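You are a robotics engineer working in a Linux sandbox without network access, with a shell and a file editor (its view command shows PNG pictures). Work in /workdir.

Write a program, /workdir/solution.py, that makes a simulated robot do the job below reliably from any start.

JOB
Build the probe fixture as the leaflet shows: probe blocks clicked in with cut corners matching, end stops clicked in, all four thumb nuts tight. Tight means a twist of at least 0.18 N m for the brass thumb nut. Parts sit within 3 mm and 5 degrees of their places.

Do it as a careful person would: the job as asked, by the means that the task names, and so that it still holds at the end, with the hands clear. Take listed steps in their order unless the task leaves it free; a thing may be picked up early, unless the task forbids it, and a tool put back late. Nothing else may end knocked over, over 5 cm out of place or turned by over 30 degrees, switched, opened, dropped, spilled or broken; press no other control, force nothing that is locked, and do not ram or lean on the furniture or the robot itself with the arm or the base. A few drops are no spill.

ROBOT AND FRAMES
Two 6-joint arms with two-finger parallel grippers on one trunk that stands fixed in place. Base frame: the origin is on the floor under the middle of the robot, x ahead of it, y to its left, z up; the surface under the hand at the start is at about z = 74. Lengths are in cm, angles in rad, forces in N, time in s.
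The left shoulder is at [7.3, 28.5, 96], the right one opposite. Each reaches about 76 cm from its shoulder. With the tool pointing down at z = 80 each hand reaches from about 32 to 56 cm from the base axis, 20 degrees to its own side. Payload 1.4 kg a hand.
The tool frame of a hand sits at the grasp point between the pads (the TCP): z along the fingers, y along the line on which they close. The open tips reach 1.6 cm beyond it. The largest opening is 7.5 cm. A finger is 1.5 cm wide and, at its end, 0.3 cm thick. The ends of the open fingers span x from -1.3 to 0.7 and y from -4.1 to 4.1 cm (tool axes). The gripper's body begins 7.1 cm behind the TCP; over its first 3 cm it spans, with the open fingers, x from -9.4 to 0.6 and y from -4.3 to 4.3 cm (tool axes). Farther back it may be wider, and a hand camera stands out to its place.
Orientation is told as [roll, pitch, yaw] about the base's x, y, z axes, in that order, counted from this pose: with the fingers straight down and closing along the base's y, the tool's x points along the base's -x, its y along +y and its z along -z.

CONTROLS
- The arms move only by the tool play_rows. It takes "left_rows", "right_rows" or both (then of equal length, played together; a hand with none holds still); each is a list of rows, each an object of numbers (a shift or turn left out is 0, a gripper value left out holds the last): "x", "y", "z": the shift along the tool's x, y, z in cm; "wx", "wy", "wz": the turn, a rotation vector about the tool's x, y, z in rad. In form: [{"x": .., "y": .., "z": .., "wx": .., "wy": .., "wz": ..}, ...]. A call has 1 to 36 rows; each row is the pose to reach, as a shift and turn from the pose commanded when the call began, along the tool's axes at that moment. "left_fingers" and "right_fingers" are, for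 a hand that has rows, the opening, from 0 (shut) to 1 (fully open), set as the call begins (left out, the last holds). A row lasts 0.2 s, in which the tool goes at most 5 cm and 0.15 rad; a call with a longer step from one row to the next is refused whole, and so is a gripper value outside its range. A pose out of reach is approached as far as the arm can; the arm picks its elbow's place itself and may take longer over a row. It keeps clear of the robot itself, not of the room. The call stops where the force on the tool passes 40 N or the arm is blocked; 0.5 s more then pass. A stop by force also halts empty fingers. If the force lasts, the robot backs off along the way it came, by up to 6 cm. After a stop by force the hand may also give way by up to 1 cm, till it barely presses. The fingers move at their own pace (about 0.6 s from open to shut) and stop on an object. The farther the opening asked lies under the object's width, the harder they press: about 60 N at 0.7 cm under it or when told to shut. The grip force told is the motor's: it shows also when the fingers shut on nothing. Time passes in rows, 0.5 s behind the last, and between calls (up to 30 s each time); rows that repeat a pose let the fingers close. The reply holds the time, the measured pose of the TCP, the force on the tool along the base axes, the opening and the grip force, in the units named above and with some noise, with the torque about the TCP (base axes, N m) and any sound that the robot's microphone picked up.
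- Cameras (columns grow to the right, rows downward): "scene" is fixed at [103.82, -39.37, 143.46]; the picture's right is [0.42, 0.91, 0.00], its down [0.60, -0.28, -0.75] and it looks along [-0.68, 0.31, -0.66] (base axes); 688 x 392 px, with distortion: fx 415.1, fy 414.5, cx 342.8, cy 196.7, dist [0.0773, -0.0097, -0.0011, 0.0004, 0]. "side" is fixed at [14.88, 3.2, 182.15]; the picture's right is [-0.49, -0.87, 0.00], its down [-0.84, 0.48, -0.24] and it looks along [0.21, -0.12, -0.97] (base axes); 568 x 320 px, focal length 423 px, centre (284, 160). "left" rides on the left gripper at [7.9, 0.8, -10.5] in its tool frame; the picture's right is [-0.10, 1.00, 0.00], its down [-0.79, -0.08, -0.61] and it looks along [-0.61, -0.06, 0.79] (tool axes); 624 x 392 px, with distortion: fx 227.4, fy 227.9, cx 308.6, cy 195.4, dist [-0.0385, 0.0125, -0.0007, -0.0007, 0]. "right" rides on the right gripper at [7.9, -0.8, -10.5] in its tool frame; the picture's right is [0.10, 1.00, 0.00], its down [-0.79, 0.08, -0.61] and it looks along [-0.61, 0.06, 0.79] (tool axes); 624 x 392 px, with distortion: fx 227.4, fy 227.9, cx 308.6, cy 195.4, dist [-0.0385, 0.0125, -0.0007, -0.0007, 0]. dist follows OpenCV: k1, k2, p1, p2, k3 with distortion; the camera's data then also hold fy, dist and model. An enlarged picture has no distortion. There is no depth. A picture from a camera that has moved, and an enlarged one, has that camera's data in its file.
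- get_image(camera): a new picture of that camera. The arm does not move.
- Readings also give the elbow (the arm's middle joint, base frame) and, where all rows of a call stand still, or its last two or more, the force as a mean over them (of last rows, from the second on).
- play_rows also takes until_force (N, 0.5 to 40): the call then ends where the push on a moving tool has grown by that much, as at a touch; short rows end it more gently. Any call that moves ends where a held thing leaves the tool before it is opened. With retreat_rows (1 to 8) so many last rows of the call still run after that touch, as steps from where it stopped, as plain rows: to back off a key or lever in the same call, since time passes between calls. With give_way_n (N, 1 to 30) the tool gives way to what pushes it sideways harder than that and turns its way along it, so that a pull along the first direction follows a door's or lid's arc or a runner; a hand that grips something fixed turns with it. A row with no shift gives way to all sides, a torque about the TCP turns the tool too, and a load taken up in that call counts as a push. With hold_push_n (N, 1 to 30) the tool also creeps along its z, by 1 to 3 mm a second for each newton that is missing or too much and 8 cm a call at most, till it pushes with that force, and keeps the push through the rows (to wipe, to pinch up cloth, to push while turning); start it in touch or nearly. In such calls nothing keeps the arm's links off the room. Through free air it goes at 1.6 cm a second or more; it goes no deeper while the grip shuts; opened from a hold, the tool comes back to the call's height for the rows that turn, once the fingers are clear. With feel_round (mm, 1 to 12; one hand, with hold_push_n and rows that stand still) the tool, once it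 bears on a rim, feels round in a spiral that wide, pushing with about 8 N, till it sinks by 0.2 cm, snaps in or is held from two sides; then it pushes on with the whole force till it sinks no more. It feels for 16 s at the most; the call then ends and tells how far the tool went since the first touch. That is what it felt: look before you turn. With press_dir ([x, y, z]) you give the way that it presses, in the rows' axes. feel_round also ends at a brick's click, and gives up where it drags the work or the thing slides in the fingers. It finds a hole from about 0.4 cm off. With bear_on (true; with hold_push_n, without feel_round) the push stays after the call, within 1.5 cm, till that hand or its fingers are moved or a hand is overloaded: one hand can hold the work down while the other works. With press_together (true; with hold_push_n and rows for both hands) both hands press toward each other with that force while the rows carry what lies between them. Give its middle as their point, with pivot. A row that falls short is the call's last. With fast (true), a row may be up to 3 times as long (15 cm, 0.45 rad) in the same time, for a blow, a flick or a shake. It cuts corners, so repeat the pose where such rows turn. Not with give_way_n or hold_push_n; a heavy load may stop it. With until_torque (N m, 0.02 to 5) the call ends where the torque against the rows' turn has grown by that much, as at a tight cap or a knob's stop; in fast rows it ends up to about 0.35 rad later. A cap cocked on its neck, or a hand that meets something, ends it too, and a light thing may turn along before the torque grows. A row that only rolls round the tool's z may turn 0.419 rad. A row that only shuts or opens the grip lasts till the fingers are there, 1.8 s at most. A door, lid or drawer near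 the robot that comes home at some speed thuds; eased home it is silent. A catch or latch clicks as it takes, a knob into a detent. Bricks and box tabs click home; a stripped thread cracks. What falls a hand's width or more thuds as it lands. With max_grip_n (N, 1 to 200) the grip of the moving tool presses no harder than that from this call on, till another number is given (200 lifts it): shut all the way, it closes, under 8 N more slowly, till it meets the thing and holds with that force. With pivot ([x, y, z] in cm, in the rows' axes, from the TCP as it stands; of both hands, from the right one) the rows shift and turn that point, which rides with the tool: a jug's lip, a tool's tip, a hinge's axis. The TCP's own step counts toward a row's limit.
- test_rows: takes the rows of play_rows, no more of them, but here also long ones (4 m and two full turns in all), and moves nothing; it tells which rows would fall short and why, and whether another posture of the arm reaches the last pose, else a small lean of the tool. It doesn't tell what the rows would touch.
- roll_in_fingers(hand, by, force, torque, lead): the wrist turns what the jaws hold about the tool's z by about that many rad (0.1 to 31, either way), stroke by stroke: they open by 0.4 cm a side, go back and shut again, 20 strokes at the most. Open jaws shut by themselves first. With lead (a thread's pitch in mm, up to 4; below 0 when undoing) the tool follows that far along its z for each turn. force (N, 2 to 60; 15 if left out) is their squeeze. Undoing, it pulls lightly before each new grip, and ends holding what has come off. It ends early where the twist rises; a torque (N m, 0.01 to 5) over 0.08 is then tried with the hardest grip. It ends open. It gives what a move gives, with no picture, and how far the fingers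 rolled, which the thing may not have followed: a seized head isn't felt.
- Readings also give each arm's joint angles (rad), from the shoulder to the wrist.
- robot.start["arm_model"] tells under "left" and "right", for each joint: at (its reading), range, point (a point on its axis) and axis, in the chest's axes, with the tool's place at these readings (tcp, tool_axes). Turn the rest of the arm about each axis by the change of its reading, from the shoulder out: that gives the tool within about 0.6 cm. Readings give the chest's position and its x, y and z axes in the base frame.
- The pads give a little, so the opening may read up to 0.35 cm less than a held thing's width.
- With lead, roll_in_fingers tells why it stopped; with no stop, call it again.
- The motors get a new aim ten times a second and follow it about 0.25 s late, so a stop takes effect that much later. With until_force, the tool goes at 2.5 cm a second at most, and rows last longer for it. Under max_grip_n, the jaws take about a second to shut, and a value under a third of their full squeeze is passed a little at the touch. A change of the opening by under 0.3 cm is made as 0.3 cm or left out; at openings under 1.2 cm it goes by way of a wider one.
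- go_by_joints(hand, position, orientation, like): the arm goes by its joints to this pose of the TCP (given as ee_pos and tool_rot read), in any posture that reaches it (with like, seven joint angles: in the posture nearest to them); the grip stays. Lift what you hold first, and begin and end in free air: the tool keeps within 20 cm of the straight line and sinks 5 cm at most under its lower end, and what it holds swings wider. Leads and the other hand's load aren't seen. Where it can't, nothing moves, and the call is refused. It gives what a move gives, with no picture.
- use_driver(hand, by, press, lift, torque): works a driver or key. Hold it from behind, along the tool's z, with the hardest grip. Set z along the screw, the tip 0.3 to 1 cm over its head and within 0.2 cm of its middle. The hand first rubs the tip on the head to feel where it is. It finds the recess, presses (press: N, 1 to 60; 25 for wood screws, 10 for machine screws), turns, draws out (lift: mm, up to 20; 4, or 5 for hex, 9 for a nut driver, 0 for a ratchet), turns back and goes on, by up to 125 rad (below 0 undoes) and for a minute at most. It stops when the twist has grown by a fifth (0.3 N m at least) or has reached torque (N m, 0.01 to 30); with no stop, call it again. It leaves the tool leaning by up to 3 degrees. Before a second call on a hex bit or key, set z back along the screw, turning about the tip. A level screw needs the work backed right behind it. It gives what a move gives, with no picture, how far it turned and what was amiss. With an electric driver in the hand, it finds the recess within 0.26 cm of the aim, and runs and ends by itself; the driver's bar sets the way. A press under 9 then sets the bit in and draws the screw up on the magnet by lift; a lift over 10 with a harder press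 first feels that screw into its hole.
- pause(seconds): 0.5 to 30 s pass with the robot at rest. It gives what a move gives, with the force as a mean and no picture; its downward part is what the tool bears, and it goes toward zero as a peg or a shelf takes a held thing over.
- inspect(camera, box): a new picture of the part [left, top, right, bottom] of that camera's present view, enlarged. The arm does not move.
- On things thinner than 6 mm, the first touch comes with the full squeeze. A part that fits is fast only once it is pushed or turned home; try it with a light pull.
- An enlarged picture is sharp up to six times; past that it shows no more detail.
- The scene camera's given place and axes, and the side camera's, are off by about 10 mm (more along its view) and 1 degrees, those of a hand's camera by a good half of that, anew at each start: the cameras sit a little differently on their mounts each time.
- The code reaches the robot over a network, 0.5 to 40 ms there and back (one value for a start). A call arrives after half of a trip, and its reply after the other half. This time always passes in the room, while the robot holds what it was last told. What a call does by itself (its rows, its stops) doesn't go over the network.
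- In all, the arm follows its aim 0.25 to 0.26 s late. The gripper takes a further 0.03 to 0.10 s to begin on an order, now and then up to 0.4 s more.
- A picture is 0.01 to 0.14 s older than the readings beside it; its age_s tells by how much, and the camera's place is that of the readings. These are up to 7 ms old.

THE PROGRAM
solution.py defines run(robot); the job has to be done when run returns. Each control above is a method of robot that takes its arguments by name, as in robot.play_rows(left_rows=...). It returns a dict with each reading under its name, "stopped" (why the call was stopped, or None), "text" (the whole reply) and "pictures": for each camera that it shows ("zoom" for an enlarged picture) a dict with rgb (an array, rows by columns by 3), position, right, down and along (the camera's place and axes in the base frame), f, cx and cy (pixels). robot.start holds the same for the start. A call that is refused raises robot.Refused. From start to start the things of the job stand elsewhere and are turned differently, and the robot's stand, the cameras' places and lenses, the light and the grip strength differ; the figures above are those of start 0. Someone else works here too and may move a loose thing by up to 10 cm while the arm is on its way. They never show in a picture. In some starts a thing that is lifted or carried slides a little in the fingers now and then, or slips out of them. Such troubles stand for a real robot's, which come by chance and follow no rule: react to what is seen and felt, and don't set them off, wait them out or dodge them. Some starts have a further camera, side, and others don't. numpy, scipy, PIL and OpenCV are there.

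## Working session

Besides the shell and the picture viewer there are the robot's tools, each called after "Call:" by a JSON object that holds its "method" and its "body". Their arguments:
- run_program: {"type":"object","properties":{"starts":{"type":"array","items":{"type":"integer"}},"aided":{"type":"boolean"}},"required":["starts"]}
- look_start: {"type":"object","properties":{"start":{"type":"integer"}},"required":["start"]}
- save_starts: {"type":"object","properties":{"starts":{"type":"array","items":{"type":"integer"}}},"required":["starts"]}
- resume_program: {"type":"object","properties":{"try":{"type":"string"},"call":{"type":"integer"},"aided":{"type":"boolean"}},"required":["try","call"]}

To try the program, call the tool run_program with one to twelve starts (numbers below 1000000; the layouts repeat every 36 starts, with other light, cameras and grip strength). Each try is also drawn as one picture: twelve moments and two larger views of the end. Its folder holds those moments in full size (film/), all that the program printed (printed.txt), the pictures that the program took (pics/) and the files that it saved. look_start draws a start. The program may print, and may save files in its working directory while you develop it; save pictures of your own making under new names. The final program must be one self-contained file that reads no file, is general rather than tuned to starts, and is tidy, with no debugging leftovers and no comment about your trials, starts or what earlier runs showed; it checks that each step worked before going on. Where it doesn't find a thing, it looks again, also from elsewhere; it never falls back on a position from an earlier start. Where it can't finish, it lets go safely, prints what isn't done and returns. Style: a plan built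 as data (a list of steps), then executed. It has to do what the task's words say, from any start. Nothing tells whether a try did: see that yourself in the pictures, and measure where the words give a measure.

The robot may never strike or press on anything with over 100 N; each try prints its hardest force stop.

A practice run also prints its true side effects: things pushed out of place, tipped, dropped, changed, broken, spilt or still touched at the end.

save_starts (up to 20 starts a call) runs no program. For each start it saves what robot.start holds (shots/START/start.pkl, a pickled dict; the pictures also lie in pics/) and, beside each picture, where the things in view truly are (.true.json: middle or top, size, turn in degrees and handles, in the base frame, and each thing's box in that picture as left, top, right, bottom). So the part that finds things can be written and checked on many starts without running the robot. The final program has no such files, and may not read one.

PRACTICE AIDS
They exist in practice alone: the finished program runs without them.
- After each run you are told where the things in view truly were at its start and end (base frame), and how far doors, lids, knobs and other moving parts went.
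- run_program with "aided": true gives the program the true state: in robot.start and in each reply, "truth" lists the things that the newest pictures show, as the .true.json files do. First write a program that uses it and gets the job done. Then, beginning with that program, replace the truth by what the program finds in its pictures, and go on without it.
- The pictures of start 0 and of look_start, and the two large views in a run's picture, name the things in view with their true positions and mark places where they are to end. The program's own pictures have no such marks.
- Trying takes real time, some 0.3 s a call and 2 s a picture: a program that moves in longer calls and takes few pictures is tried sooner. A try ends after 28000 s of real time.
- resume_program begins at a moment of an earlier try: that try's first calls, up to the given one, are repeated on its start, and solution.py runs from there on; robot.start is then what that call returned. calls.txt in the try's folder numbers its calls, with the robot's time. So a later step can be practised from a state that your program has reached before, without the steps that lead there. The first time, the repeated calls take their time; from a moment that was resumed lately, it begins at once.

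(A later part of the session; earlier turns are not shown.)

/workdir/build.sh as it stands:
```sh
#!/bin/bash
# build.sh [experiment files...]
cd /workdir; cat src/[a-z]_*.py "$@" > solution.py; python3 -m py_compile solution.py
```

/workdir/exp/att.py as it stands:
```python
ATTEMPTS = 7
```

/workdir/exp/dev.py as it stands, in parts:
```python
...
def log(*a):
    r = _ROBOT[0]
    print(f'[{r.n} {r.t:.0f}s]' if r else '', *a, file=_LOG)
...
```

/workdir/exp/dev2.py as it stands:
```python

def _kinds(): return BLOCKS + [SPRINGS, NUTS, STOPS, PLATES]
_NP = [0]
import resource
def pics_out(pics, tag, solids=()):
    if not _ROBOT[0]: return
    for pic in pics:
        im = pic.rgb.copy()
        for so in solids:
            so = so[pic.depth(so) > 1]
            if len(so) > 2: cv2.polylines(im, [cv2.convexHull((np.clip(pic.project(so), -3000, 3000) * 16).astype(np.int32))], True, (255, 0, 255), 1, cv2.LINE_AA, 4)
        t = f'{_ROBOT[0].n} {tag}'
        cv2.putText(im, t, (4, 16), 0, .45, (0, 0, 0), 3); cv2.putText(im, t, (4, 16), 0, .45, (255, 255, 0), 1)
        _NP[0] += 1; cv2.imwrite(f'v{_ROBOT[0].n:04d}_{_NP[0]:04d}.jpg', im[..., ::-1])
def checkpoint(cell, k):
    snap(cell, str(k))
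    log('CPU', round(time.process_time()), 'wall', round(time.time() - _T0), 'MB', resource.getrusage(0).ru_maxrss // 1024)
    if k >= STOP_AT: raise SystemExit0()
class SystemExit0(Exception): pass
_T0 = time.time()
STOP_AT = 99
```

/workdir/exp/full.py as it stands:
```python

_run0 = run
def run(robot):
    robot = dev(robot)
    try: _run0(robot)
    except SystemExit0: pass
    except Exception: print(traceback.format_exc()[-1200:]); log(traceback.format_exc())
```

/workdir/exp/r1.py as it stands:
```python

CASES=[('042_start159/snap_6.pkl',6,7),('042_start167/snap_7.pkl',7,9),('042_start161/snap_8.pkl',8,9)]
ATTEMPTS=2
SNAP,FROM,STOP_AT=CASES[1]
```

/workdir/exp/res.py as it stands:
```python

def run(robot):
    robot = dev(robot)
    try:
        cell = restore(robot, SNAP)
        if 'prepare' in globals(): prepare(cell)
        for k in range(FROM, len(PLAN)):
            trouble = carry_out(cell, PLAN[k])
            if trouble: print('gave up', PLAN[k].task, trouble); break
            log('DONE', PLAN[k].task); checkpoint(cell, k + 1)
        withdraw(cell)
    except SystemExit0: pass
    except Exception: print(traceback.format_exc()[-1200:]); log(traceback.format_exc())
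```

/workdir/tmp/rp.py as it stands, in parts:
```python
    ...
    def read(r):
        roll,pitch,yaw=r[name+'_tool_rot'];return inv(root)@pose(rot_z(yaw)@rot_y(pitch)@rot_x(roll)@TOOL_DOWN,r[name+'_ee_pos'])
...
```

```bash
cd /workdir; grep -E "touched|lowered|spiral|DONE|TROUBLE|above|Trace|see " runs/043_start167/log.txt | cut -c1-130
```

```text
[14 631s] see spring [-0.95 -1.58  0.06 -0.23  0.05  0.15] m 0.54 n 39 fill 0.85
[21 640s] see spring [ 1.36 -0.07  3.33 -0.01 -0.31  0.  ] m 0.42 n 8 fill 0.89
[32 650s] above [ 0.07  0.03 -0.23] [-1.01 -0.23 29.6 ]
[34 653s] touched [0. 0.] [-0.05  1.04 28.7 ]
[35 655s] lowered [ 0.87  0.57 28.21]
[36 656s] spiral 0.7 [ 1.07 -0.37 28.22]
[37 658s] spiral 1.3 [-0.03  1.14 28.59]
[38 660s] spiral 1.8 [ 1.   -0.8  28.23]
[39 662s] spiral 2.3 [-0.86  2.48 28.47]
[40 665s] spiral 2.8 [ 0.04 -3.01 24.35]
[41 667s] lowered [-0.2  -2.2  16.88]
[42 668s] lowered [-0.64 -1.99 12.6 ]
[43 670s] lowered [-0.49 -2.02  6.13]
[44 671s] lowered [-0.04 -2.14 -1.24]
[49 675s] see spring [ 0.83 -1.72 -1.9  -0.51 -0.39  0.02] m 0.51 n 24 fill 0.82
[53 678s] see spring [-0.09 -0.87 -0.96  0.08  0.08  0.01] m 0.50 n 24 fill 0.79
[53 678s] DONE put a spring on the near right post
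[59 686s] see floating plate [1.07 0.02 0.71 0.1  0.19 0.16] m 1.00 n 249 fill 1.00
[66 694s] see floating plate [-0.01  1.03  0.37  0.2   0.12  0.09] m 0.98 n 249 fill 1.00
[70 702s] see floating plate [-0.05 -0.03  0.04  0.01  0.02  0.03] m 1.00 n 253 fill 1.00
[75 706s] see floating plate [ 0.01  0.   -0.01 -0.    0.    0.  ] m 0.99 n 251 fill 1.00
[76 707s] above [ 0.24 -0.15 -0.08] [ 0.45 -0.32 21.66]
[78 710s] touched [0. 0.] [-0.42 -0.96  6.86]
[79 711s] lowered [1.11 0.51 0.46]
[84 715s] see floating plate [-1.1  -0.53  0.59  0.05  0.3   0.07] m 0.95 n 201 fill 1.00
[84 715s] DONE lay the floating plate on the springs
```

```bash
cd /workdir && for f in runs/04[123]*/log.txt; do awk -v f=$f '/see spring/{s=$0} /displacement/{d=$0} /SLID/{ if (s!="" && last ~ /see spring/) {print f, "|", d, "|", s; w=1} } /touched/{ if (w) {print "      ", $0; w=0} } {last=$0}' $f; done | sed 's/runs\///; s/\/log.txt//' | cut -c1-190 | head -90
```

```text
041_start110 | [327 471s] displacement [0 0] 0.66 | [363 529s] see spring [ 0.32  0.03  5.5  -0.   -0.09  0.  ] m 0.31 n 9 fill 0.98
       [376 543s] touched [0. 0.] [-0.03 -0.06 20.59]
041_start110 | [373 538s] displacement [0 0] 0.62 | [409 587s] see spring [ 0.66 -0.01  3.47  0.   -0.23 -0.  ] m 0.57 n 12 fill 0.92
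       [422 599s] touched [0. 0.] [ 0.3   1.48 22.7 ]
041_start113 | [264 366s] displacement [0 0] 0.7 | [296 411s] see spring [ 0.38 -0.03  3.37 -0.    0.01 -0.  ] m 0.48 n 10 fill 0.95
       [310 428s] touched [0. 0.] [ 2.29 -1.05 26.04]
041_start114 | [260 376s] displacement [0 0] 0.69 | [309 456s] see spring [ 1.36  0.12  3.48  0.02 -0.34  0.  ] m 0.61 n 11 fill 0.91
       [322 468s] touched [0. 0.] [-1.3   1.03 24.15]
041_start114 | [364 514s] displacement [0 0] 0.56 | [415 608s] see spring [ 1.05 -0.01  2.83 -0.   -0.2   0.  ] m 0.48 n 10 fill 0.88
       [428 620s] touched [0. 0.] [-1.02 -0.81 20.66]
041_start116 | [273 376s] displacement [0 0] 0.71 | [299 429s] see spring [ 1.06  0.02  2.51  0.   -0.27  0.  ] m 0.55 n 11 fill 0.99
       [313 444s] touched [0. 0.] [-1.1   0.04 23.79]
041_start116 | [309 438s] displacement [-1  0] 0.57 | [346 497s] see spring [ 1.2   0.13  2.98  0.02 -0.06 -0.  ] m 0.47 n 9 fill 0.88
       [359 509s] touched [0. 0.] [ 1.57  0.33 26.86]
041_start116 | [691 912s] displacement [-1 -1] 0.75 | [726 969s] see spring [ 1.59  0.08  3.96  0.01 -0.17 -0.  ] m 0.53 n 9 fill 0.99
       [739 980s] touched [0. 0.] [ 0.4  -0.49 23.46]
041_start118 | [327 456s] displacement [0 0] 0.43 | [360 512s] see spring [ 1.39  0.15  2.26  0.03 -0.38 -0.  ] m 0.60 n 12 fill 0.90
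       [373 526s] touched [0. 0.] [-1.07  0.55 21.17]
041_start118 | [569 762s] displacement [0 1] 0.77 | [605 815s] see spring [0.5  0.02 3.24 0.   0.05 0.  ] m 0.36 n 9 fill 0.86
       [618 829s] touched [0. 0.] [ 0.91 -2.05 25.47]
041_start118 | [778 1027s] displacement [0 0] 0.75 | [812 1081s] see spring [ 1.16 -0.04  2.99 -0.01 -0.28  0.  ] m 0.43 n 9 fill 0.89
       [827 1096s] touched [0. 0.] [ 0.22 -1.01 23.75]
041_start119 | [417 573s] displacement [0 0] 0.4 | [455 634s] see spring [ 0.55 -0.    3.13  0.   -0.19  0.  ] m 0.55 n 11 fill 0.88
       [468 648s] touched [0. 0.] [ 2.1  -0.63 29.96]
041_start120 | [367 508s] displacement [0 0] 0.64 | [405 558s] see spring [ 0.31  0.01  4.28  0.   -0.08 -0.  ] m 0.50 n 9 fill 0.99
       [418 570s] touched [0. 0.] [ 2.16 -0.49 26.71]
041_start120 | [512 678s] displacement [0 0] 0.98 | [549 732s] see spring [ 1.64 -0.1   3.55 -0.01 -1.42  0.  ] m 0.37 n 7 fill 0.96
       [562 746s] touched [0. 0.] [ 0.33 -0.32 29.01]
041_start121 | [337 494s] displacement [0 0] 0.37 | [337 494s] see spring [ 0.13 -0.07  2.8   0.    0.26  0.  ] m 0.69 n 18 fill 0.97
       [346 501s] touched [0. 0.] [ 0.17 -1.69 23.7 ]
041_start121 | [447 606s] displacement [-1  1] 0.78 | [527 720s] see spring [ 0.39  0.03  3.01  0.   -0.12 -0.  ] m 0.39 n 9 fill 0.86
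       [542 738s] touched [0. 0.] [ 1.57  0.47 28.22]
041_start122 | [276 363s] displacement [0 0] 0.65 | [311 420s] see spring [ 0.36  0.04  2.87  0.   -0.02 -0.  ] m 0.29 n 6 fill 0.96
       [324 431s] touched [0. 0.] [ 0.66 -1.44 23.19]
041_start122 | [377 501s] displacement [0 0] 0.63 | [413 561s] see spring [ 1.13 -0.17  2.94 -0.03 -0.08 -0.  ] m 0.58 n 11 fill 0.89
       [426 573s] touched [0. 0.] [-1.47 -0.13 23.03]
041_start130 | [532 761s] displacement [0 0] 0.6 | [567 811s] see spring [ 1.01 -0.02  2.68  0.    0.09 -0.  ] m 0.32 n 6 fill 0.87
       [580 824s] touched [0. 0.] [-0.23 -0.35 24.71]
041_start140 | [379 523s] displacement [0 0] 0.72 | [401 560s] see spring [ 0.35 -0.03  4.53  0.   -0.17  0.  ] m 0.53 n 9 fill 1.00
       [414 573s] touched [0. 0.] [ 2.5  -0.38 26.59]
041_start140 | [421 579s] displacement [0 0] 0.59 | [455 625s] see spring [-0.04 -0.01 -2.81 -0.    0.07 -0.  ] m 0.44 n 17 fill 0.95
041_start140 | [460 631s] displacement [-19 -16] 0.34 | [460 631s] see spring [ 0.52 -0.22  5.77 -0.02 -1.13  0.  ] m 0.84 n 26 fill 0.98
       [469 641s] touched [0. 0.] [ 0.55 -1.19 20.23]
041_start140 | [569 761s] displacement [0 0] 0.88 | [608 812s] see spring [ 0.31  0.04  3.28  0.   -0.08 -0.  ] m 0.31 n 9 fill 0.88
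       [621 824s] touched [0. 0.] [-1.18 -2.07 22.3 ]
042_start144 | [269 355s] displacement [0 0] 0.75 | [305 417s] see spring [ 1.35 -0.    2.56 -0.   -0.31 -0.  ] m 0.40 n 8 fill 0.89
       [318 430s] touched [0. 0.] [-0.44  1.68 20.77]
042_start144 | [373 499s] displacement [0 0] 0.78 | [409 554s] see spring [ 1.42 -0.03  3.51 -0.02 -0.66  0.  ] m 0.56 n 10 fill 0.96
       [422 568s] touched [0. 0.] [ 1.05 -0.85 21.66]
042_start157 | [416 578s] displacement [0 0] 0.45 | [494 694s] see spring [ 0.45  0.    2.88  0.   -0.24 -0.  ] m 0.71 n 15 fill 0.97
       [507 708s] touched [0. 0.] [-0.12 -0.62 25.09]
042_start157 | [504 703s] displacement [0 0] 0.63 | [541 758s] see spring [ 0.25  0.    3.38 -0.01 -0.28 -0.  ] m 0.45 n 15 fill 0.98
       [554 772s] touched [0. 0.] [ 1.06 -0.01 22.28]
042_start157 | [551 768s] displacement [0 0] 0.92 | [613 872s] see spring [ 1.16  0.11  2.58  0.01 -0.44  0.  ] m 0.47 n 9 fill 0.92
       [626 885s] touched [0. 0.] [ 0.89  0.61 25.28]
042_start159 | [356 518s] displacement [-1 -3] 0.57 | [356 518s] see spring [ 0.96 -0.06  2.55 -0.01 -0.2   0.  ] m 0.38 n 8 fill 0.86
       [365 526s] touched [0. 0.] [-1.11  0.94 20.2 ]
042_start159 | [405 580s] displacement [0 1] 0.45 | [440 635s] see spring [ 1.11  0.    2.97 -0.   -0.22  0.  ] m 0.39 n 7 fill 0.86
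       [453 648s] touched [0. 0.] [-0.16 -0.44 28.17]
042_start159 | [588 792s] displacement [-1  0] 0.48 | [627 859s] see spring [ 0.14  0.01  4.07 -0.    0.09  0.  ] m 0.24 n 4 fill 0.98
       [641 875s] touched [0. 0.] [-0.5   0.32 25.36]
042_start159 | [775 1019s] displacement [0 1] 0.75 | [811 1085s] see spring [ 1.04 -0.02  2.78 -0.   -0.22  0.  ] m 0.42 n 8 fill 0.88
       [824 1097s] touched [0. 0.] [-0.09  0.06 28.29]
042_start159 | [937 1218s] displacement [ 1 -4] 0.49 | [937 1218s] see spring [-1.27 -0.03 -3.92  0.   -0.35  0.  ] m 0.24 n 6 fill 0.90
       [941 1222s] touched [-2.99  0.  ] [-1.96 -1.51 26.5 ]
042_start159 | [1116 1430s] displacement [0 1] 0.74 | [1151 1486s] see spring [ 1.24 -0.    3.33 -0.   -0.28  0.  ] m 0.44 n 8 fill 0.90
       [1164 1498s] touched [0. 0.] [-1.08  0.4  22.93]
042_start161 | [289 395s] displacement [0 1] 0.78 | [323 457s] see spring [ 1.19  0.01  3.02  0.   -0.28  0.  ] m 0.53 n 10 fill 0.90
       [336 471s] touched [0. 0.] [-0.79  1.33 21.39]
042_start161 | [333 466s] displacement [ 0 -1] 0.7 | [369 517s] see spring [ 0.62 -0.01  4.26 -0.   -0.11 -0.  ] m 0.47 n 9 fill 0.92
       [382 528s] touched [0. 0.] [ 1.72  0.25 25.04]
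042_start161 | [379 524s] displacement [-1  0] 0.74 | [419 590s] see spring [ 0.94  0.03  2.35  0.01 -0.24  0.  ] m 0.35 n 7 fill 0.90
       [433 607s] touched [0. 0.] [ 0.48 -0.43 22.12]
042_start162 | [241 356s] displacement [0 0] 0.55 | [267 405s] see spring [ 0.94  0.03  2.36  0.   -0.2   0.  ] m 0.55 n 11 fill 0.89
       [280 416s] touched [0. 0.] [ 0.29  1.73 24.83]
042_start162 | [356 514s] displacement [0 0] 0.73 | [393 578s] see spring [ 0.25 -0.01  2.59  0.   -0.27  0.  ] m 0.52 n 11 fill 0.87
       [408 598s] touched [0. 0.] [-0.7  -0.53 24.46]
042_start163 | [407 616s] displacement [11 -6] 0.39 | [407 616s] see spring [ 0.06 -0.01 -5.18  0.   -0.05 -0.  ] m 0.12 n 5 fill 1.00
       [418 626s] touched [0. 0.] [-2.86 -1.   19.4 ]
042_start164 | [477 656s] displacement [0 1] 0.43 | [514 719s] see spring [ 0.97 -0.03  2.51 -0.   -0.24  0.  ] m 0.45 n 9 fill 0.89
       [527 731s] touched [0. 0.] [ 0.25 -1.77 26.45]
042_start164 | [590 800s] displacement [0 0] 0.53 | [627 864s] see spring [ 1.02 -0.05  2.58 -0.01 -0.28  0.  ] m 0.47 n 9 fill 0.90
       [640 876s] touched [0. 0.] [-1.43 -0.49 21.42]
042_start167 | [348 496s] displacement [1 0] 0.44 | [389 561s] see spring [0.62 0.   2.5  0.   0.05 0.  ] m 0.00 n 0 fill 0.90
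       [404 576s] touched [0. 0.] [ 1.7   0.03 24.67]
042_start168 | [377 537s] displacement [0 0] 0.85 | [415 598s] see spring [ 1.2   0.01  2.82  0.   -0.24  0.  ] m 0.40 n 8 fill 0.95
042_start168 | [420 603s] displacement [0 0] 0.3 | [420 603s] see spring [-1.01  0.05 -2.78 -0.   -0.25 -0.  ] m 0.24 n 6 fill 0.91
       [429 610s] touched [0. 0.] [ 1.07  0.87 25.35]
042_start170 | [449 687s] displacement [ 0 -5] 0.55 | [449 687s] see spring [-0.42  0.14 -3.1   0.01 -0.15 -0.  ] m 0.23 n 7 fill 0.91
       [458 695s] touched [0. 0.] [-1.07  0.26 22.42]
```

```bash
cd /workdir && cat > tmp/spr.py <<'E'
import glob,re,collections
st=collections.Counter();xs=collections.defaultdict(list)
for f in sorted(glob.glob('runs/04[12]*/log.txt'))+sorted(glob.glob('runs/037*/log.txt')):
    L=open(f).read().split('\n');i=0
    for i,l in enumerate(L):
        if 'pick spring' in l and 'rest None' in l:
            slid=False;touch=0;low=None;first=None
            for m in L[i+1:]:
                if 'pick ' in m or 'DONE' in m or 'TROUBLE' in m: break
                if 'SLID' in m and not touch: slid=True
                if 'touched' in m:
                    touch+=1
                if 'lowered' in m and touch==1:
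                    v=[float(x) for x in re.findall(r'-?\d+\.?\d*',m.split('lowered')[1])];low=v[2]
            if touch and low is not None: st[slid,'in' if low<8 else 'ledge' if low<19.5 else 'top']+=1
print(sorted(st.items()))
E
python3 tmp/spr.py
```

```text
[((False, 'in'), 36), ((False, 'ledge'), 15), ((False, 'top'), 27), ((True, 'in'), 30), ((True, 'ledge'), 14), ((True, 'top'), 24)]
```

```bash
cd /workdir && sed -i 's/CASES\[1\]/CASES[0]/' exp/r1.py && ./build.sh exp/dev.py exp/dev2.py exp/r1.py exp/res.py
```

```text
(no output)
```

Call:
{"method": "resume_program", "body": {"try": "runs/042_start159", "call": 420}}

```text
start 159: the program ran to its end; ended at 660 s after 44 calls; force stops 0; side effects: none; picture: runs/044_start159/film.png
truly, at the start (base frame, cm): white floating plate middle [42.0, 44.5, 75.3], turned -79.0 degrees; steel spring middle [64.6, -26.0, 75.3], turned -167.0 degrees; steel spring middle [31.8, -6.2, 75.3], turned -134.0 degrees; steel spring middle [36.8, 11.8, 75.3], turned -20.0 degrees; steel spring middle [29.9, -0.6, 75.3], turned -79.0 degrees; red probe block middle [56.0, -17.3, 76.3], turned -90.0 degrees; yellow probe block middle [36.6, 7.3, 75.5], turned -90.0 degrees; blue probe block middle [56.0, -11.8, 76.3], turned -90.0 degrees; green probe block middle [38.0, -30.4, 75.5], turned 126.0 degrees; brass thumb nut middle [36.5, 26.0, 75.0], turned 26.0 degrees; orange end stop middle [50.2, -6.3, 75.8], turned -90.0 degrees; brass thumb nut middle [39.8, -11.8, 75.7], turned -90.0 degrees; orange end stop middle [50.2, -11.8, 75.8], turned -90.0 degrees; brass thumb nut middle [39.8, -17.3, 75.7], turned -90.0 degrees; orange end stop middle [50.2, -17.3, 75.8], turned -90.0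 degrees; brass thumb nut middle [30.0, -13.7, 75.0], turned 16.0 degrees
truly, at the end (base frame, cm): white floating plate middle [42.0, 44.5, 75.3], turned -79.0 degrees; steel spring middle [64.6, -26.0, 75.3], turned -167.0 degrees; steel spring middle [55.8, 3.7, 77.1], turned -130.0 degrees; steel spring middle [55.9, 22.2, 77.1], turned 58.0 degrees; steel spring middle [44.2, 22.2, 77.1], turned -70.0 degrees; red probe block middle [53.3, 15.0, 77.4], turned -90.0 degrees; yellow probe block middle [53.3, 11.1, 77.4], turned -90.0 degrees; blue probe block middle [46.7, 15.0, 77.4], turned -90.0 degrees; green probe block middle [46.7, 11.1, 77.4], turned -91.0 degrees; brass thumb nut middle [36.5, 26.0, 75.0], turned 26.0 degrees; orange end stop middle [50.2, -6.2, 75.8], turned -90.0 degrees; brass thumb nut middle [39.8, -11.7, 75.7], turned -90.0 degrees; orange end stop middle [50.2, -11.7, 75.8], turned -90.0 degrees; brass thumb nut middle [39.8, -17.2, 75.7], turned -90.0 degrees; orange end stop middle [50.2, -17.2, 75.8], turned -90.0 degrees; brass thumb nut middle [30.0, -13.7, 75.0], turned 16.0 degrees
```

```bash
cd /workdir; grep -E "pick|touched|lowered|spiral|DONE|TROUBLE|above|Trace|see " runs/044_start159/log.txt | cut -c1-130
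```

```text
[8 605s] pick spring left cost 1.4 open 3.2 lean 0 rest None 
[12 626s] see spring [ 0.95 -1.36 -0.46 -0.04 -0.19  0.03] m 0.42 n 30 fill 0.80
[19 636s] see spring [ 1.   -0.01  2.66 -0.   -0.19  0.  ] m 0.33 n 7 fill 0.86
[30 646s] above [-0.21 -0.4  -0.15] [ 0.39 -0.07 32.15]
[32 648s] touched [0. 0.] [-0.4   0.4  22.34]
[33 650s] lowered [ 0.41  0.14 14.19]
[34 652s] lowered [0.34 0.71 6.43]
[35 653s] lowered [ 0.75  0.11 -2.11]
[40 657s] see spring [-0.04  0.95 -4.01 -0.62 -0.44 -0.02] m 0.93 n 40 fill 0.91
[44 660s] see spring [ 0.13  1.52 -0.69 -0.19 -1.22  0.01] m 0.47 n 27 fill 0.84
[44 660s] DONE put a spring on the near left post
```

```bash
cd /workdir && echo "ATTEMPTS = 8" > exp/att.py && ./build.sh exp/dev.py exp/dev2.py exp/att.py exp/full.py && rm -rf old/src_045 && cp -r src old/src_045
```

```text
(no output)
```

Call:
{"method": "run_program", "body": {"starts": [173,174,175,177,178,208,195,203,190,201,202,205]}}

```text
start 173: the program ran to its end; ended at 2581 s after 1521 calls; force stops 0; side effects: none; picture: runs/045_start173/film.png
truly, at the start (base frame, cm): white floating plate middle [42.3, 34.2, 75.3], turned -11.0 degrees; steel spring middle [42.1, -17.7, 76.0], turned -12.0 degrees; steel spring middle [35.1, -10.8, 75.3], turned 22.0 degrees; steel spring middle [52.0, -44.9, 75.3], turned -49.0 degrees; steel spring middle [44.9, -44.4, 75.3], turned 102.0 degrees; red probe block middle [54.9, -31.8, 76.3], turned -90.0 degrees; yellow probe block middle [37.3, -4.3, 75.5], turned 177.0 degrees; blue probe block middle [54.8, -26.3, 76.3], turned -90.0 degrees; green probe block middle [66.8, -42.5, 75.5], turned 22.0 degrees; brass thumb nut middle [62.8, -6.7, 75.0], turned -109.0 degrees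; orange end stop middle [49.0, -20.8, 75.8], turned -90.0 degrees; brass thumb nut middle [38.6, -26.3, 75.7], turned -90.0 degrees; orange end stop middle [49.0, -26.3, 75.8], turned -90.0 degrees; brass thumb nut middle [38.7, -31.8, 75.7], turned -90.0 degrees; orange end stop middle [49.1, -31.8, 75.8], turned -90.0 degrees; brass thumb nut middle [36.4, -39.6, 75.7], turned -140.0 degrees
truly, at the end (base frame, cm): white floating plate middle [49.9, -1.9, 79.7], turned -90.0 degrees; steel spring middle [55.7, -11.2, 77.1], turned -150.0 degrees; steel spring middle [55.7, 7.2, 77.1], turned -156.0 degrees; steel spring middle [44.0, -11.1, 77.1], turned -36.0 degrees; steel spring middle [44.1, 7.2, 77.1], turned 107.0 degrees; red probe block middle [53.2, -0.1, 77.4], turned -90.0 degrees; yellow probe block middle [53.2, -4.0, 77.4], turned -90.0 degrees; blue probe block middle [46.6, 0.0, 77.4], turned -90.0 degrees; green probe block middle [46.6, -3.9, 77.4], turned -91.0 degrees; brass thumb nut middle [55.6, -11.2, 80.0], turned -12.0 degrees; orange end stop middle [53.1, -7.3, 80.1], turned -90.0 degrees; brass thumb nut middle [55.8, 7.2, 80.0], turned 105.0 degrees; orange end stop middle [46.5, -7.2, 80.1], turned -90.0 degrees; brass thumb nut middle [44.2, 7.2, 80.0], turned 133.0 degrees; orange end stop middle [46.6, 3.4, 80.1], turned -91.0 degrees; brass thumb nut middle [44.0, -11.1, 80.0], turned 33.0 degrees
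The probe fixture is built.

start 174: the program ran to its end; ended at 2017 s after 1178 calls; force stops 0; side effects: none; picture: runs/045_start174/film.png
truly, at the start (base frame, cm): white floating plate middle [41.5, 34.9, 75.3], turned 8.0 degrees; steel spring middle [27.1, 10.3, 75.3], turned -141.0 degrees; steel spring middle [57.5, -29.6, 75.3], turned -93.0 degrees; steel spring middle [31.9, -34.4, 76.0], turned 43.0 degrees; steel spring middle [38.8, -15.5, 76.0], turned 113.0 degrees; red probe block middle [47.8, -27.0, 76.3], turned -94.0 degrees; yellow probe block middle [22.3, 6.0, 75.5], turned 167.0 degrees; blue probe block middle [48.1, -21.5, 76.3], turned -94.0 degrees; green probe block middle [56.0, -38.2, 75.5], turned -87.0 degrees; brass thumb nut middle [22.9, -12.7, 75.0], turned -154.0 degrees; orange end stop middle [42.7, -15.7, 75.8], turned -94.0 degrees; brass thumb nut middle [32.0, -20.5, 75.7], turned -94.0 degrees; orange end stop middle [42.3, -21.1, 75.8], turned -94.0 degrees; brass thumb nut middle [31.6, -26.0, 75.7], turned -94.0 degrees; orange end stop middle [42.0, -26.6, 75.8], turned -94.0 degrees; brass thumb nut middle [37.5, -42.4, 75.0], turned 134.0 degrees
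truly, at the end (base frame, cm): white floating plate middle [40.0, 3.0, 79.7], turned -90.0 degrees; steel spring middle [45.7, 12.2, 77.1], turned -125.0 degrees; steel spring middle [34.3, -6.2, 77.1], turned -92.0 degrees; steel spring middle [34.1, 12.2, 77.1], turned 115.0 degrees; steel spring middle [45.8, -6.1, 77.1], turned 78.0 degrees; red probe block middle [43.3, 5.0, 77.4], turned -90.0 degrees; yellow probe block middle [43.3, 1.1, 77.4], turned -90.0 degrees; blue probe block middle [36.7, 5.0, 77.4], turned -90.0 degrees; green probe block middle [36.7, 1.1, 77.4], turned -90.0 degrees; brass thumb nut middle [45.8, 12.2, 80.0], turned -12.0 degrees; orange end stop middle [36.7, 8.3, 80.1], turned -90.0 degrees; brass thumb nut middle [45.8, -6.2, 80.0], turned 43.0 degrees; orange end stop middle [43.3, -2.3, 80.1], turned -90.0 degrees; brass thumb nut middle [34.2, 12.2, 80.0], turned 12.0 degrees; orange end stop middle [36.7, -2.3, 80.1], turned -90.0 degrees; brass thumb nut middle [34.2, -6.2, 80.0], turned -76.0 degrees
The probe fixture is built.

start 175: the program ran to its end; ended at 2157 s after 1243 calls; force stops 0; side effects: none; picture: runs/045_start175/film.png
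truly, at the start (base frame, cm): white floating plate middle [39.6, 38.6, 75.3], turned -167.0 degrees; steel spring middle [53.4, -35.5, 75.3], turned 108.0 degrees; steel spring middle [20.7, 1.2, 75.3], turned 42.0 degrees; steel spring middle [63.0, -27.5, 75.3], turned -5.0 degrees; steel spring middle [19.9, -16.5, 75.3], turned -144.0 degrees; red probe block middle [46.0, -22.3, 76.3], turned -90.0 degrees; yellow probe block middle [34.8, -8.4, 76.2], turned -4.0 degrees; blue probe block middle [46.0, -16.8, 76.3], turned -90.0 degrees; green probe block middle [30.6, -37.3, 75.5], turned -20.0 degrees; brass thumb nut middle [26.5, 15.2, 75.0], turned 104.0 degrees; orange end stop middle [40.2, -11.3, 75.8], turned -90.0 degrees; brass thumb nut middle [29.8, -16.7, 75.7], turned -90.0 degrees; orange end stop middle [40.2, -16.8, 75.8], turned -90.0 degrees; brass thumb nut middle [29.8, -22.2, 75.7], turned -90.0 degrees; orange end stop middle [40.2, -22.3, 75.8], turned -90.0 degrees; brass thumb nut middle [23.8, -32.1, 75.0], turned 145.0 degrees
truly, at the end (base frame, cm): white floating plate middle [40.0, 8.0, 79.7], turned 90.0 degrees; steel spring middle [45.8, -1.3, 77.1], turned 88.0 degrees; steel spring middle [45.8, 17.2, 77.1], turned 89.0 degrees; steel spring middle [34.2, -1.3, 77.1], turned 3.0 degrees; steel spring middle [34.2, 17.2, 77.1], turned -130.0 degrees; red probe block middle [43.3, 10.0, 77.4], turned -90.0 degrees; yellow probe block middle [43.3, 6.1, 77.4], turned -90.0 degrees; blue probe block middle [36.7, 10.0, 77.4], turned -90.0 degrees; green probe block middle [36.7, 6.1, 77.4], turned -90.0 degrees; brass thumb nut middle [34.3, 17.2, 80.0], turned 156.0 degrees; orange end stop middle [43.3, 2.7, 80.1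], turned -90.0 degrees; brass thumb nut middle [45.9, 17.2, 80.0], turned 90.0 degrees; orange end stop middle [36.7, 2.7, 80.1], turned -90.0 degrees; brass thumb nut middle [45.8, -1.2, 80.0], turned -23.0 degrees; orange end stop middle [43.4, 13.3, 80.1], turned -90.0 degrees; brass thumb nut middle [34.2, -1.2, 80.0], turned -91.0 degrees
The probe fixture is built.

start 177: the program ran to its end; ended at 2079 s after 1183 calls; force stops 0; side effects: none; picture: runs/045_start177/film.png
truly, at the start (base frame, cm): white floating plate middle [38.4, 40.0, 75.3], turned -136.0 degrees; steel spring middle [33.5, -31.5, 76.0], turned -29.0 degrees; steel spring middle [28.3, -14.1, 76.0], turned 34.0 degrees; steel spring middle [21.2, 9.0, 75.3], turned 0.0 degrees; steel spring middle [36.8, -40.3, 75.3], turned 144.0 degrees; red probe block middle [46.3, -25.9, 76.3], turned -90.0 degrees; yellow probe block middle [22.9, 0.1, 75.5], turned -139.0 degrees; blue probe block middle [46.3, -20.4, 76.3], turned -90.0 degrees; green probe block middle [20.1, -28.3, 75.5], turned -16.0 degrees; brass thumb nut middle [23.5, 15.3, 75.0], turned -132.0 degrees; orange end stop middle [40.6, -14.9, 75.8], turned -90.0 degrees; brass thumb nut middle [30.1, -20.3, 75.7], turned -90.0 degrees; orange end stop middle [40.5, -20.4, 75.8], turned -90.0 degrees; brass thumb nut middle [30.1, -25.8, 75.7], turned -90.0 degrees; orange end stop middle [40.5, -25.9, 75.8], turned -90.0 degrees; brass thumb nut middle [37.2, -31.5, 75.7], turned -15.0 degrees
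truly, at the end (base frame, cm): white floating plate middle [40.1, 8.1, 79.7], turned 89.0 degrees; steel spring middle [45.9, 17.2, 77.1], turned -14.0 degrees; steel spring middle [45.8, -1.1, 77.1], turned -31.0 degrees; steel spring middle [34.3, 17.3, 77.1], turned -4.0 degrees; steel spring middle [34.2, -1.1, 77.1], turned 145.0 degrees; red probe block middle [43.4, 10.0, 77.4], turned -90.0 degrees; yellow probe block middle [43.3, 6.1, 77.4], turned -90.0 degrees; blue probe block middle [36.8, 10.0, 77.4], turned -90.0 degrees; green probe block middle [36.7, 6.1, 77.4], turned -91.0 degrees; brass thumb nut middle [45.9, 17.2, 80.0], turned -72.0 degrees; orange end stop middle [36.8, 13.4, 80.1], turned -90.0 degrees; brass thumb nut middle [45.8, -1.2, 80.0], turned -19.0 degrees; orange end stop middle [43.3, 2.7, 80.1], turned -90.0 degrees; brass thumb nut middle [34.3, 17.3, 80.0], turned 172.0 degrees; orange end stop middle [43.4, 13.3, 80.1], turned -90.0 degrees; brass thumb nut middle [34.2, -1.1, 80.0], turned 168.0 degrees
The probe fixture is built.

start 178: the program ran to its end; ended at 2126 s after 1289 calls; force stops 0; side effects: none; picture: runs/045_start178/film.png
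truly, at the start (base frame, cm): white floating plate middle [50.2, 26.8, 75.3], turned -17.0 degrees; steel spring middle [32.2, -4.4, 75.3], turned 78.0 degrees; steel spring middle [45.4, -21.9, 76.0], turned -122.0 degrees; steel spring middle [62.3, -34.0, 75.3], turned 69.0 degrees; steel spring middle [61.5, -2.8, 75.3], turned -25.0 degrees; red probe block middle [54.7, -32.0, 76.3], turned -92.0 degrees; yellow probe block middle [55.0, -21.0, 76.3], turned -92.0 degrees; blue probe block middle [54.8, -26.5, 76.3], turned -92.0 degrees; green probe block middle [63.2, -39.8, 75.5], turned 77.0 degrees; brass thumb nut middle [30.6, -25.1, 75.0], turned -1.0 degrees; orange end stop middle [49.2, -20.9, 75.8], turned -92.0 degrees; brass thumb nut middle [38.7, -26.1, 75.7], turned -92.0 degrees; orange end stop middle [49.0, -26.4, 75.8], turned -92.0 degrees; brass thumb nut middle [38.5, -31.6, 75.7], turned -92.0 degrees; orange end stop middle [48.9, -31.9, 75.8], turned -92.0 degrees; brass thumb nut middle [55.6, -49.4, 75.0], turned -179.0 degrees
truly, at the end (base frame, cm): white floating plate middle [50.0, -2.0, 79.7], turned -90.0 degrees; steel spring middle [44.2, 7.2, 77.1], turned 94.0 degrees; steel spring middle [55.8, -11.3, 77.1], turned -152.0 degrees; steel spring middle [44.2, -11.3, 77.1], turned 64.0 degrees; steel spring middle [55.7, 7.1, 77.1], turned -28.0 degrees; red probe block middle [53.3, -0.1, 77.4], turned -90.0 degrees; yellow probe block middle [53.3, -4.0, 77.4], turned -90.0 degrees; blue probe block middle [46.7, -0.1, 77.4], turned -90.0 degrees; green probe block middle [46.7, -4.0, 77.4], turned -90.0 degrees; brass thumb nut middle [44.2, 7.2, 80.0], turned -130.0 degrees; orange end stop middle [46.7,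 -7.3, 80.1], turned 90.0 degrees; brass thumb nut middle [55.8, -11.2, 80.0], turned -15.0 degrees; orange end stop middle [46.7, 3.3, 80.1], turned -91.0 degrees; brass thumb nut middle [55.8, 7.2, 80.0], turned 137.0 degrees; orange end stop middle [53.3, -7.3, 80.1], turned 90.0 degrees; brass thumb nut middle [44.2, -11.2, 80.0], turned -39.0 degrees
The probe fixture is built.

start 208: the program ran to its end; ended at 2211 s after 1237 calls; force stops 0; side effects: none; picture: runs/045_start208/film.png
truly, at the start (base frame, cm): white floating plate middle [41.8, 46.3, 75.3], turned -177.0 degrees; steel spring middle [38.7, -30.8, 75.3], turned -42.0 degrees; steel spring middle [36.2, -6.5, 76.0], turned -141.0 degrees; steel spring middle [18.6, -5.6, 75.3], turned 164.0 degrees; steel spring middle [65.2, -17.0, 75.3], turned -1.0 degrees; red probe block middle [46.5, -16.5, 76.3], turned -86.0 degrees; yellow probe block middle [25.6, 13.9, 75.5], turned 145.0 degrees; blue probe block middle [46.1, -11.0, 76.3], turned -86.0 degrees; green probe block middle [36.6, -35.4, 75.5], turned 171.0 degrees; brass thumb nut middle [21.1, 1.4, 75.0], turned 70.0 degrees; orange end stop middle [39.9, -5.9, 75.8], turned -86.0 degrees; brass thumb nut middle [29.9, -12.2, 75.7], turned -86.0 degrees; orange end stop middle [40.3, -11.4, 75.8], turned -86.0 degrees; brass thumb nut middle [30.3, -17.7, 75.7], turned -86.0 degrees; orange end stop middle [40.7, -16.9, 75.8], turned -86.0 degrees; brass thumb nut middle [29.7, -26.2, 75.7], turned -146.0 degrees
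truly, at the end (base frame, cm): white floating plate middle [40.0, 13.0, 79.7], turned 90.0 degrees; steel spring middle [34.2, 22.3, 77.1], turned 108.0 degrees; steel spring middle [45.8, 22.2, 77.1], turned -159.0 degrees; steel spring middle [34.1, 3.8, 77.1], turned -60.0 degrees; steel spring middle [45.8, 3.8, 77.1], turned 60.0 degrees; red probe block middle [43.3, 15.0, 77.4], turned -90.0 degrees; yellow probe block middle [43.3, 11.1, 77.4], turned -90.0 degrees; blue probe block middle [36.7, 15.0, 77.4], turned -90.0 degrees; green probe block middle [36.7, 11.1, 77.4], turned -90.0 degrees; brass thumb nut middle [45.8, 22.2, 80.0], turned 48.0 degrees; orange end stop middle [36.7, 7.7, 80.1], turned -90.0 degrees; brass thumb nut middle [45.8, 3.8, 80.0], turned 128.0 degrees; orange end stop middle [36.7, 18.3, 80.1], turned -90.0 degrees; brass thumb nut middle [34.2, 22.2, 80.0], turned -131.0 degrees; orange end stop middle [43.3, 7.7, 80.1], turned -90.0 degrees; brass thumb nut middle [34.2, 3.8, 80.0], turned 21.0 degrees
The probe fixture is built.

start 195: the program ran to its end; ended at 2509 s after 1478 calls; force stops 0; side effects: none; picture: runs/045_start195/film.png
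truly, at the start (base frame, cm): white floating plate middle [42.0, 44.5, 75.3], turned -79.0 degrees; steel spring middle [64.6, -26.0, 75.3], turned -167.0 degrees; steel spring middle [31.8, -6.2, 75.3], turned -134.0 degrees; steel spring middle [36.8, 11.8, 75.3], turned -20.0 degrees; steel spring middle [29.9, -0.6, 75.3], turned -79.0 degrees; red probe block middle [56.0, -17.3, 76.3], turned -90.0 degrees; yellow probe block middle [36.6, 7.3, 75.5], turned -90.0 degrees; blue probe block middle [56.0, -11.8, 76.3], turned -90.0 degrees; green probe block middle [38.0, -30.4, 75.5], turned 126.0 degrees; brass thumb nut middle [36.5, 26.0, 75.0], turned 26.0 degrees; orange end stop middle [50.2, -6.3, 75.8], turned -90.0 degrees; brass thumb nut middle [39.8, -11.8, 75.7], turned -90.0 degrees; orange end stop middle [50.2, -11.8, 75.8], turned -90.0 degrees; brass thumb nut middle [39.8, -17.3, 75.7], turned -90.0 degrees; orange end stop middle [50.2, -17.3, 75.8], turned -90.0 degrees; brass thumb nut middle [30.0, -13.7, 75.0], turned 16.0 degrees
truly, at the end (base frame, cm): white floating plate middle [50.1, 13.0, 79.7], turned 90.0 degrees; steel spring middle [44.3, 3.9, 77.1], turned -107.0 degrees; steel spring middle [55.8, 3.8, 77.1], turned -29.0 degrees; steel spring middle [55.9, 22.2, 77.1], turned 52.0 degrees; steel spring middle [44.2, 22.3, 77.1], turned -69.0 degrees; red probe block middle [53.4, 14.9, 77.4], turned -90.0 degrees; yellow probe block middle [53.4, 11.0, 77.4], turned -90.0 degrees; blue probe block middle [46.8, 15.0, 77.4], turned -90.0 degrees; green probe block middle [46.8, 11.1, 77.4], turned -90.0 degrees; brass thumb nut middle [55.9, 22.2, 80.0], turned 111.0 degrees; orange end stop middle [46.8, 18.4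, 80.1], turned -90.0 degrees; brass thumb nut middle [55.8, 3.8, 80.0], turned 4.0 degrees; orange end stop middle [53.4, 18.3, 80.1], turned 90.0 degrees; brass thumb nut middle [44.2, 3.8, 80.0], turned -27.0 degrees; orange end stop middle [46.8, 7.8, 80.1], turned -90.0 degrees; brass thumb nut middle [44.3, 22.2, 80.0], turned 138.0 degrees
The probe fixture is built.

start 203: the program ran to its end; ended at 2217 s after 1301 calls; force stops 0; side effects: none; picture: runs/045_start203/film.png
truly, at the start (base frame, cm): white floating plate middle [35.0, 34.7, 75.3], turned -157.0 degrees; steel spring middle [26.7, 9.1, 75.3], turned 22.0 degrees; steel spring middle [42.2, -37.4, 75.3], turned -90.0 degrees; steel spring middle [35.3, -39.5, 75.3], turned 134.0 degrees; steel spring middle [25.7, -14.7, 75.3], turned 133.0 degrees; red probe block middle [48.7, -21.8, 76.3], turned -91.0 degrees; yellow probe block middle [22.4, 6.9, 75.5], turned 111.0 degrees; blue probe block middle [48.7, -16.3, 76.3], turned -91.0 degrees; green probe block middle [32.4, -28.6, 76.2], turned -167.0 degrees; brass thumb nut middle [21.8, 13.0, 75.0], turned 104.0 degrees; orange end stop middle [44.0, -8.1, 75.3], turned 117.0 degrees; brass thumb nut middle [34.6, -14.9, 75.7], turned 170.0 degrees; orange end stop middle [42.9, -16.2, 75.8], turned -91.0 degrees; brass thumb nut middle [30.5, -22.9, 75.7], turned 77.0 degrees; orange end stop middle [42.9, -21.7, 75.8], turned -91.0 degrees; brass thumb nut middle [20.7, -31.7, 75.0], turned -105.0 degrees
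truly, at the end (base frame, cm): white floating plate middle [40.0, 8.0, 79.7], turned 90.0 degrees; steel spring middle [34.2, 17.1, 77.1], turned 32.0 degrees; steel spring middle [45.8, 17.1, 77.1], turned -76.0 degrees; steel spring middle [45.7, -1.2, 77.1], turned -109.0 degrees; steel spring middle [34.2, -1.2, 77.1], turned 177.0 degrees; red probe block middle [43.3, 10.0, 77.4], turned -90.0 degrees; yellow probe block middle [43.3, 6.1, 77.4], turned -90.0 degrees; blue probe block middle [36.7, 10.0, 77.4], turned -90.0 degrees; green probe block middle [36.7, 6.1, 77.4], turned -90.0 degrees; brass thumb nut middle [34.2, 17.2, 80.0], turned -79.0 degrees; orange end stop middle [43.3, 13.3, 80.1], turned 90.0 degrees; brass thumb nut middle [45.8, -1.2, 80.0], turned 25.0 degrees; orange end stop middle [36.6, 2.7, 80.1], turned -89.0 degrees; brass thumb nut middle [45.8, 17.2, 80.0], turned -68.0 degrees; orange end stop middle [36.7, 13.3, 80.1], turned -90.0 degrees; brass thumb nut middle [34.2, -1.2, 80.0], turned 105.0 degrees
The probe fixture is built.

start 190: the program ran to its end; ended at 2087 s after 1229 calls; force stops 0; side effects: none; picture: runs/045_start190/film.png
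truly, at the start (base frame, cm): white floating plate middle [47.1, 37.1, 75.3], turned 159.0 degrees; steel spring middle [43.9, -30.6, 76.0], turned 135.0 degrees; steel spring middle [62.6, -29.3, 75.3], turned -141.0 degrees; steel spring middle [33.2, -3.5, 75.3], turned 179.0 degrees; steel spring middle [58.6, -43.7, 75.3], turned -39.0 degrees; red probe block middle [56.0, -27.3, 76.3], turned -90.0 degrees; yellow probe block middle [51.2, -10.5, 75.7], turned 17.0 degrees; blue probe block middle [56.0, -21.8, 76.3], turned -90.0 degrees; green probe block middle [68.2, -34.6, 75.5], turned -160.0 degrees; brass thumb nut middle [36.5, 4.3, 75.0], turned -16.0 degrees; orange end stop middle [50.2, -16.3, 75.8], turned -90.0 degrees; brass thumb nut middle [39.8, -21.8, 75.7], turned -90.0 degrees; orange end stop middle [50.2, -21.8, 75.8], turned -90.0 degrees; brass thumb nut middle [45.4, -26.0, 75.8], turned -129.0 degrees; orange end stop middle [50.2, -27.3, 75.8], turned -90.0 degrees; brass thumb nut middle [49.2, -47.7, 75.0], turned -131.0 degrees
truly, at the end (base frame, cm): white floating plate middle [50.0, 3.1, 79.7], turned 90.0 degrees; steel spring middle [44.1, 12.2, 77.1], turned -166.0 degrees; steel spring middle [55.7, -6.2, 77.1], turned -95.0 degrees; steel spring middle [55.7, 12.2, 77.1], turned -148.0 degrees; steel spring middle [44.2, -6.3, 77.1], turned -35.0 degrees; red probe block middle [53.3, 5.0, 77.4], turned -90.0 degrees; yellow probe block middle [53.3, 1.1, 77.4], turned -90.0 degrees; blue probe block middle [46.7, 5.0, 77.4], turned -90.0 degrees; green probe block middle [46.7, 1.1, 77.4], turned -90.0 degrees; brass thumb nut middle [55.8, 12.2, 80.0], turned 144.0 degrees; orange end stop middle [46.7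, -2.3, 80.1], turned -90.0 degrees; brass thumb nut middle [44.2, 12.2, 80.0], turned 150.0 degrees; orange end stop middle [46.6, 8.3, 80.1], turned -89.0 degrees; brass thumb nut middle [55.8, -6.2, 80.0], turned -45.0 degrees; orange end stop middle [53.3, -2.2, 80.1], turned -90.0 degrees; brass thumb nut middle [44.2, -6.2, 80.0], turned 43.0 degrees
The probe fixture is built.

start 201: the program ran to its end; ended at 2632 s after 1537 calls; force stops 0; side effects: none; picture: runs/045_start201/film.png
truly, at the start (base frame, cm): white floating plate middle [37.6, 28.2, 75.3], turned 6.0 degrees; steel spring middle [62.2, -31.2, 75.3], turned -172.0 degrees; steel spring middle [55.8, -30.3, 75.3], turned -112.0 degrees; steel spring middle [26.2, -8.8, 75.3], turned -50.0 degrees; steel spring middle [27.8, -47.1, 75.3], turned -31.0 degrees; red probe block middle [46.0, -32.3, 76.3], turned -90.0 degrees; yellow probe block middle [23.2, -0.1, 75.5], turned -102.0 degrees; blue probe block middle [46.0, -26.8, 76.3], turned -90.0 degrees; green probe block middle [33.3, -47.3, 75.5], turned -35.0 degrees; brass thumb nut middle [27.1, -14.7, 75.0], turned -72.0 degrees; orange end stop middle [40.2, -21.3, 75.8], turned -90.0 degrees; brass thumb nut middle [32.5, -25.9, 75.7], turned 122.0 degrees; orange end stop middle [40.2, -26.8, 75.8], turned -90.0 degrees; brass thumb nut middle [29.8, -32.3, 75.7], turned -90.0 degrees; orange end stop middle [40.2, -32.3, 75.8], turned -90.0 degrees; brass thumb nut middle [41.3, -50.0, 75.0], turned 70.0 degrees
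truly, at the end (base frame, cm): white floating plate middle [40.0, -2.0, 79.7], turned -90.0 degrees; steel spring middle [45.9, -11.2, 77.1], turned -117.0 degrees; steel spring middle [45.8, 7.2, 77.1], turned -48.0 degrees; red probe block middle [43.3, 0.0, 77.4], turned -90.0 degrees; yellow probe block middle [43.3, -3.9, 77.4], turned -89.0 degrees; blue probe block middle [36.7, 0.0, 77.4], turned -90.0 degrees; green probe block middle [36.7, -3.9, 77.4], turned -90.0 degrees; brass thumb nut middle [34.2, -11.2, 80.0], turned 33.0 degrees; orange end stop middle [36.7, 3.3, 80.1], turned 90.0 degrees; brass thumb nut middle [45.8, 7.3, 80.0], turned -14.0 degrees; orange end stop middle [43.3, -7.2, 80.1], turned -90.0 degrees; brass thumb nut middle [45.8, -11.1, 80.0], turned 66.0 degrees; orange end stop middle [43.3, 3.4, 80.1], turned -90.0 degrees; brass thumb nut middle [34.2, 7.2, 80.0], turned 177.0 degrees; orange end stop middle [36.7, -7.3, 80.1], turned -90.0 degrees; black parts board middle [38.0, -29.5, 74.8], turned -90.0 degrees
The probe fixture is built.

start 202: the program ran to its end; ended at 2408 s after 1444 calls; force stops 0; side effects: none; picture: runs/045_start202/film.png
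truly, at the start (base frame, cm): white floating plate middle [42.7, 32.7, 75.3], turned 99.0 degrees; steel spring middle [35.3, 11.4, 75.3], turned -81.0 degrees; steel spring middle [30.6, -17.4, 75.3], turned 174.0 degrees; steel spring middle [62.7, -30.1, 75.3], turned -11.0 degrees; steel spring middle [48.1, -44.9, 75.3], turned 103.0 degrees; red probe block middle [56.0, -27.3, 76.3], turned -90.0 degrees; yellow probe block middle [55.4, -10.3, 75.3], turned 6.0 degrees; blue probe block middle [56.0, -21.7, 76.3], turned -90.0 degrees; green probe block middle [56.0, -32.8, 76.3], turned -90.0 degrees; brass thumb nut middle [36.3, -2.4, 75.0], turned 129.0 degrees; orange end stop middle [50.2, -16.3, 75.8], turned -90.0 degrees; brass thumb nut middle [39.8, -21.7, 75.7], turned -90.0 degrees; orange end stop middle [50.2, -21.8, 75.8], turned -90.0 degrees; brass thumb nut middle [43.2, -27.2, 75.7], turned 34.0 degrees; orange end stop middle [50.2, -27.3, 75.8], turned -90.0 degrees; brass thumb nut middle [45.6, -37.0, 75.2], turned 159.0 degrees
truly, at the end (base frame, cm): white floating plate middle [50.0, 3.0, 79.7], turned -90.0 degrees; steel spring middle [55.9, 12.1, 77.1], turned -67.0 degrees; steel spring middle [44.3, 12.2, 77.1], turned 175.0 degrees; steel spring middle [55.9, -6.2, 77.1], turned 15.0 degrees; steel spring middle [44.2, -6.1, 77.1], turned 102.0 degrees; red probe block middle [53.4, 4.9, 77.4], turned -90.0 degrees; yellow probe block middle [53.3, 1.0, 77.4], turned -90.0 degrees; blue probe block middle [46.8, 4.9, 77.4], turned -90.0 degrees; green probe block middle [46.7, 1.0, 77.4], turned -91.0 degrees; brass thumb nut middle [55.9, 12.2, 80.0], turned -171.0 degrees; orange end stop middle [46.7, -2.3,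 80.1], turned -90.0 degrees; brass thumb nut middle [55.8, -6.2, 80.0], turned 31.0 degrees; orange end stop middle [46.8, 8.3, 80.1], turned -91.0 degrees; brass thumb nut middle [44.3, 12.2, 80.0], turned 157.0 degrees; orange end stop middle [53.3, -2.4, 80.1], turned -91.0 degrees; brass thumb nut middle [44.2, -6.2, 80.0], turned -57.0 degrees
The probe fixture is built.

start 205: the program ran to its end; ended at 2879 s after 1774 calls; force stops 0; side effects: none; picture: runs/045_start205/film.png
truly, at the start (base frame, cm): white floating plate middle [54.8, 41.6, 75.3], turned -71.0 degrees; steel spring middle [65.7, -18.3, 74.7], turned 90.0 degrees; steel spring middle [67.1, -13.9, 75.3], turned 136.0 degrees; steel spring middle [39.9, -11.1, 75.3], turned 79.0 degrees; steel spring middle [58.0, -35.8, 75.3], turned -74.0 degrees; red probe block middle [61.0, -22.3, 76.3], turned -90.0 degrees; yellow probe block middle [42.2, 19.4, 75.5], turned 164.0 degrees; blue probe block middle [61.0, -16.8, 76.3], turned -90.0 degrees; green probe block middle [71.7, -33.7, 75.5], turned -66.0 degrees; brass thumb nut middle [39.0, -3.3, 75.0], turned 173.0 degrees; orange end stop middle [55.2, -11.3, 75.8], turned -90.0 degrees; brass thumb nut middle [44.8, -16.8, 75.7], turned -90.0 degrees; orange end stop middle [55.2, -16.8, 75.8], turned -90.0 degrees; brass thumb nut middle [44.8, -22.3, 75.7], turned -90.0 degrees; orange end stop middle [55.2, -22.3, 75.8], turned -90.0 degrees; brass thumb nut middle [36.1, -31.2, 75.0], turned 156.0 degrees
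truly, at the end (base frame, cm): white floating plate middle [54.9, 8.1, 79.7], turned -90.0 degrees; steel spring middle [49.2, 17.3, 77.1], turned -74.0 degrees; steel spring middle [60.7, -1.2, 77.1], turned 150.0 degrees; steel spring middle [60.8, 17.2, 77.1], turned 95.0 degrees; steel spring middle [49.1, -1.2, 77.1], turned 106.0 degrees; red probe block middle [58.3, 9.9, 77.4], turned -90.0 degrees; yellow probe block middle [58.3, 6.0, 77.4], turned -90.0 degrees; blue probe block middle [51.7, 10.0, 77.4], turned -90.0 degrees; green probe block middle [51.7, 6.1, 77.4], turned -90.0 degrees; brass thumb nut middle [49.2, -1.2, 80.0], turned -178.0 degrees; orange end stop middle [58.3, 13.4, 80.1], turned -90.0 degrees; brass thumb nut middle [60.8, 17.2, 80.0], turned 83.0 degrees; orange end stop middle [58.2, 2.8, 80.1], turned -91.0 degrees; brass thumb nut middle [60.8, -1.2, 80.0], turned -25.0 degrees; orange end stop middle [51.7, 13.4, 80.1], turned -90.0 degrees; brass thumb nut middle [49.2, 17.2, 80.0], turned -54.0 degrees
The probe fixture is built.
```

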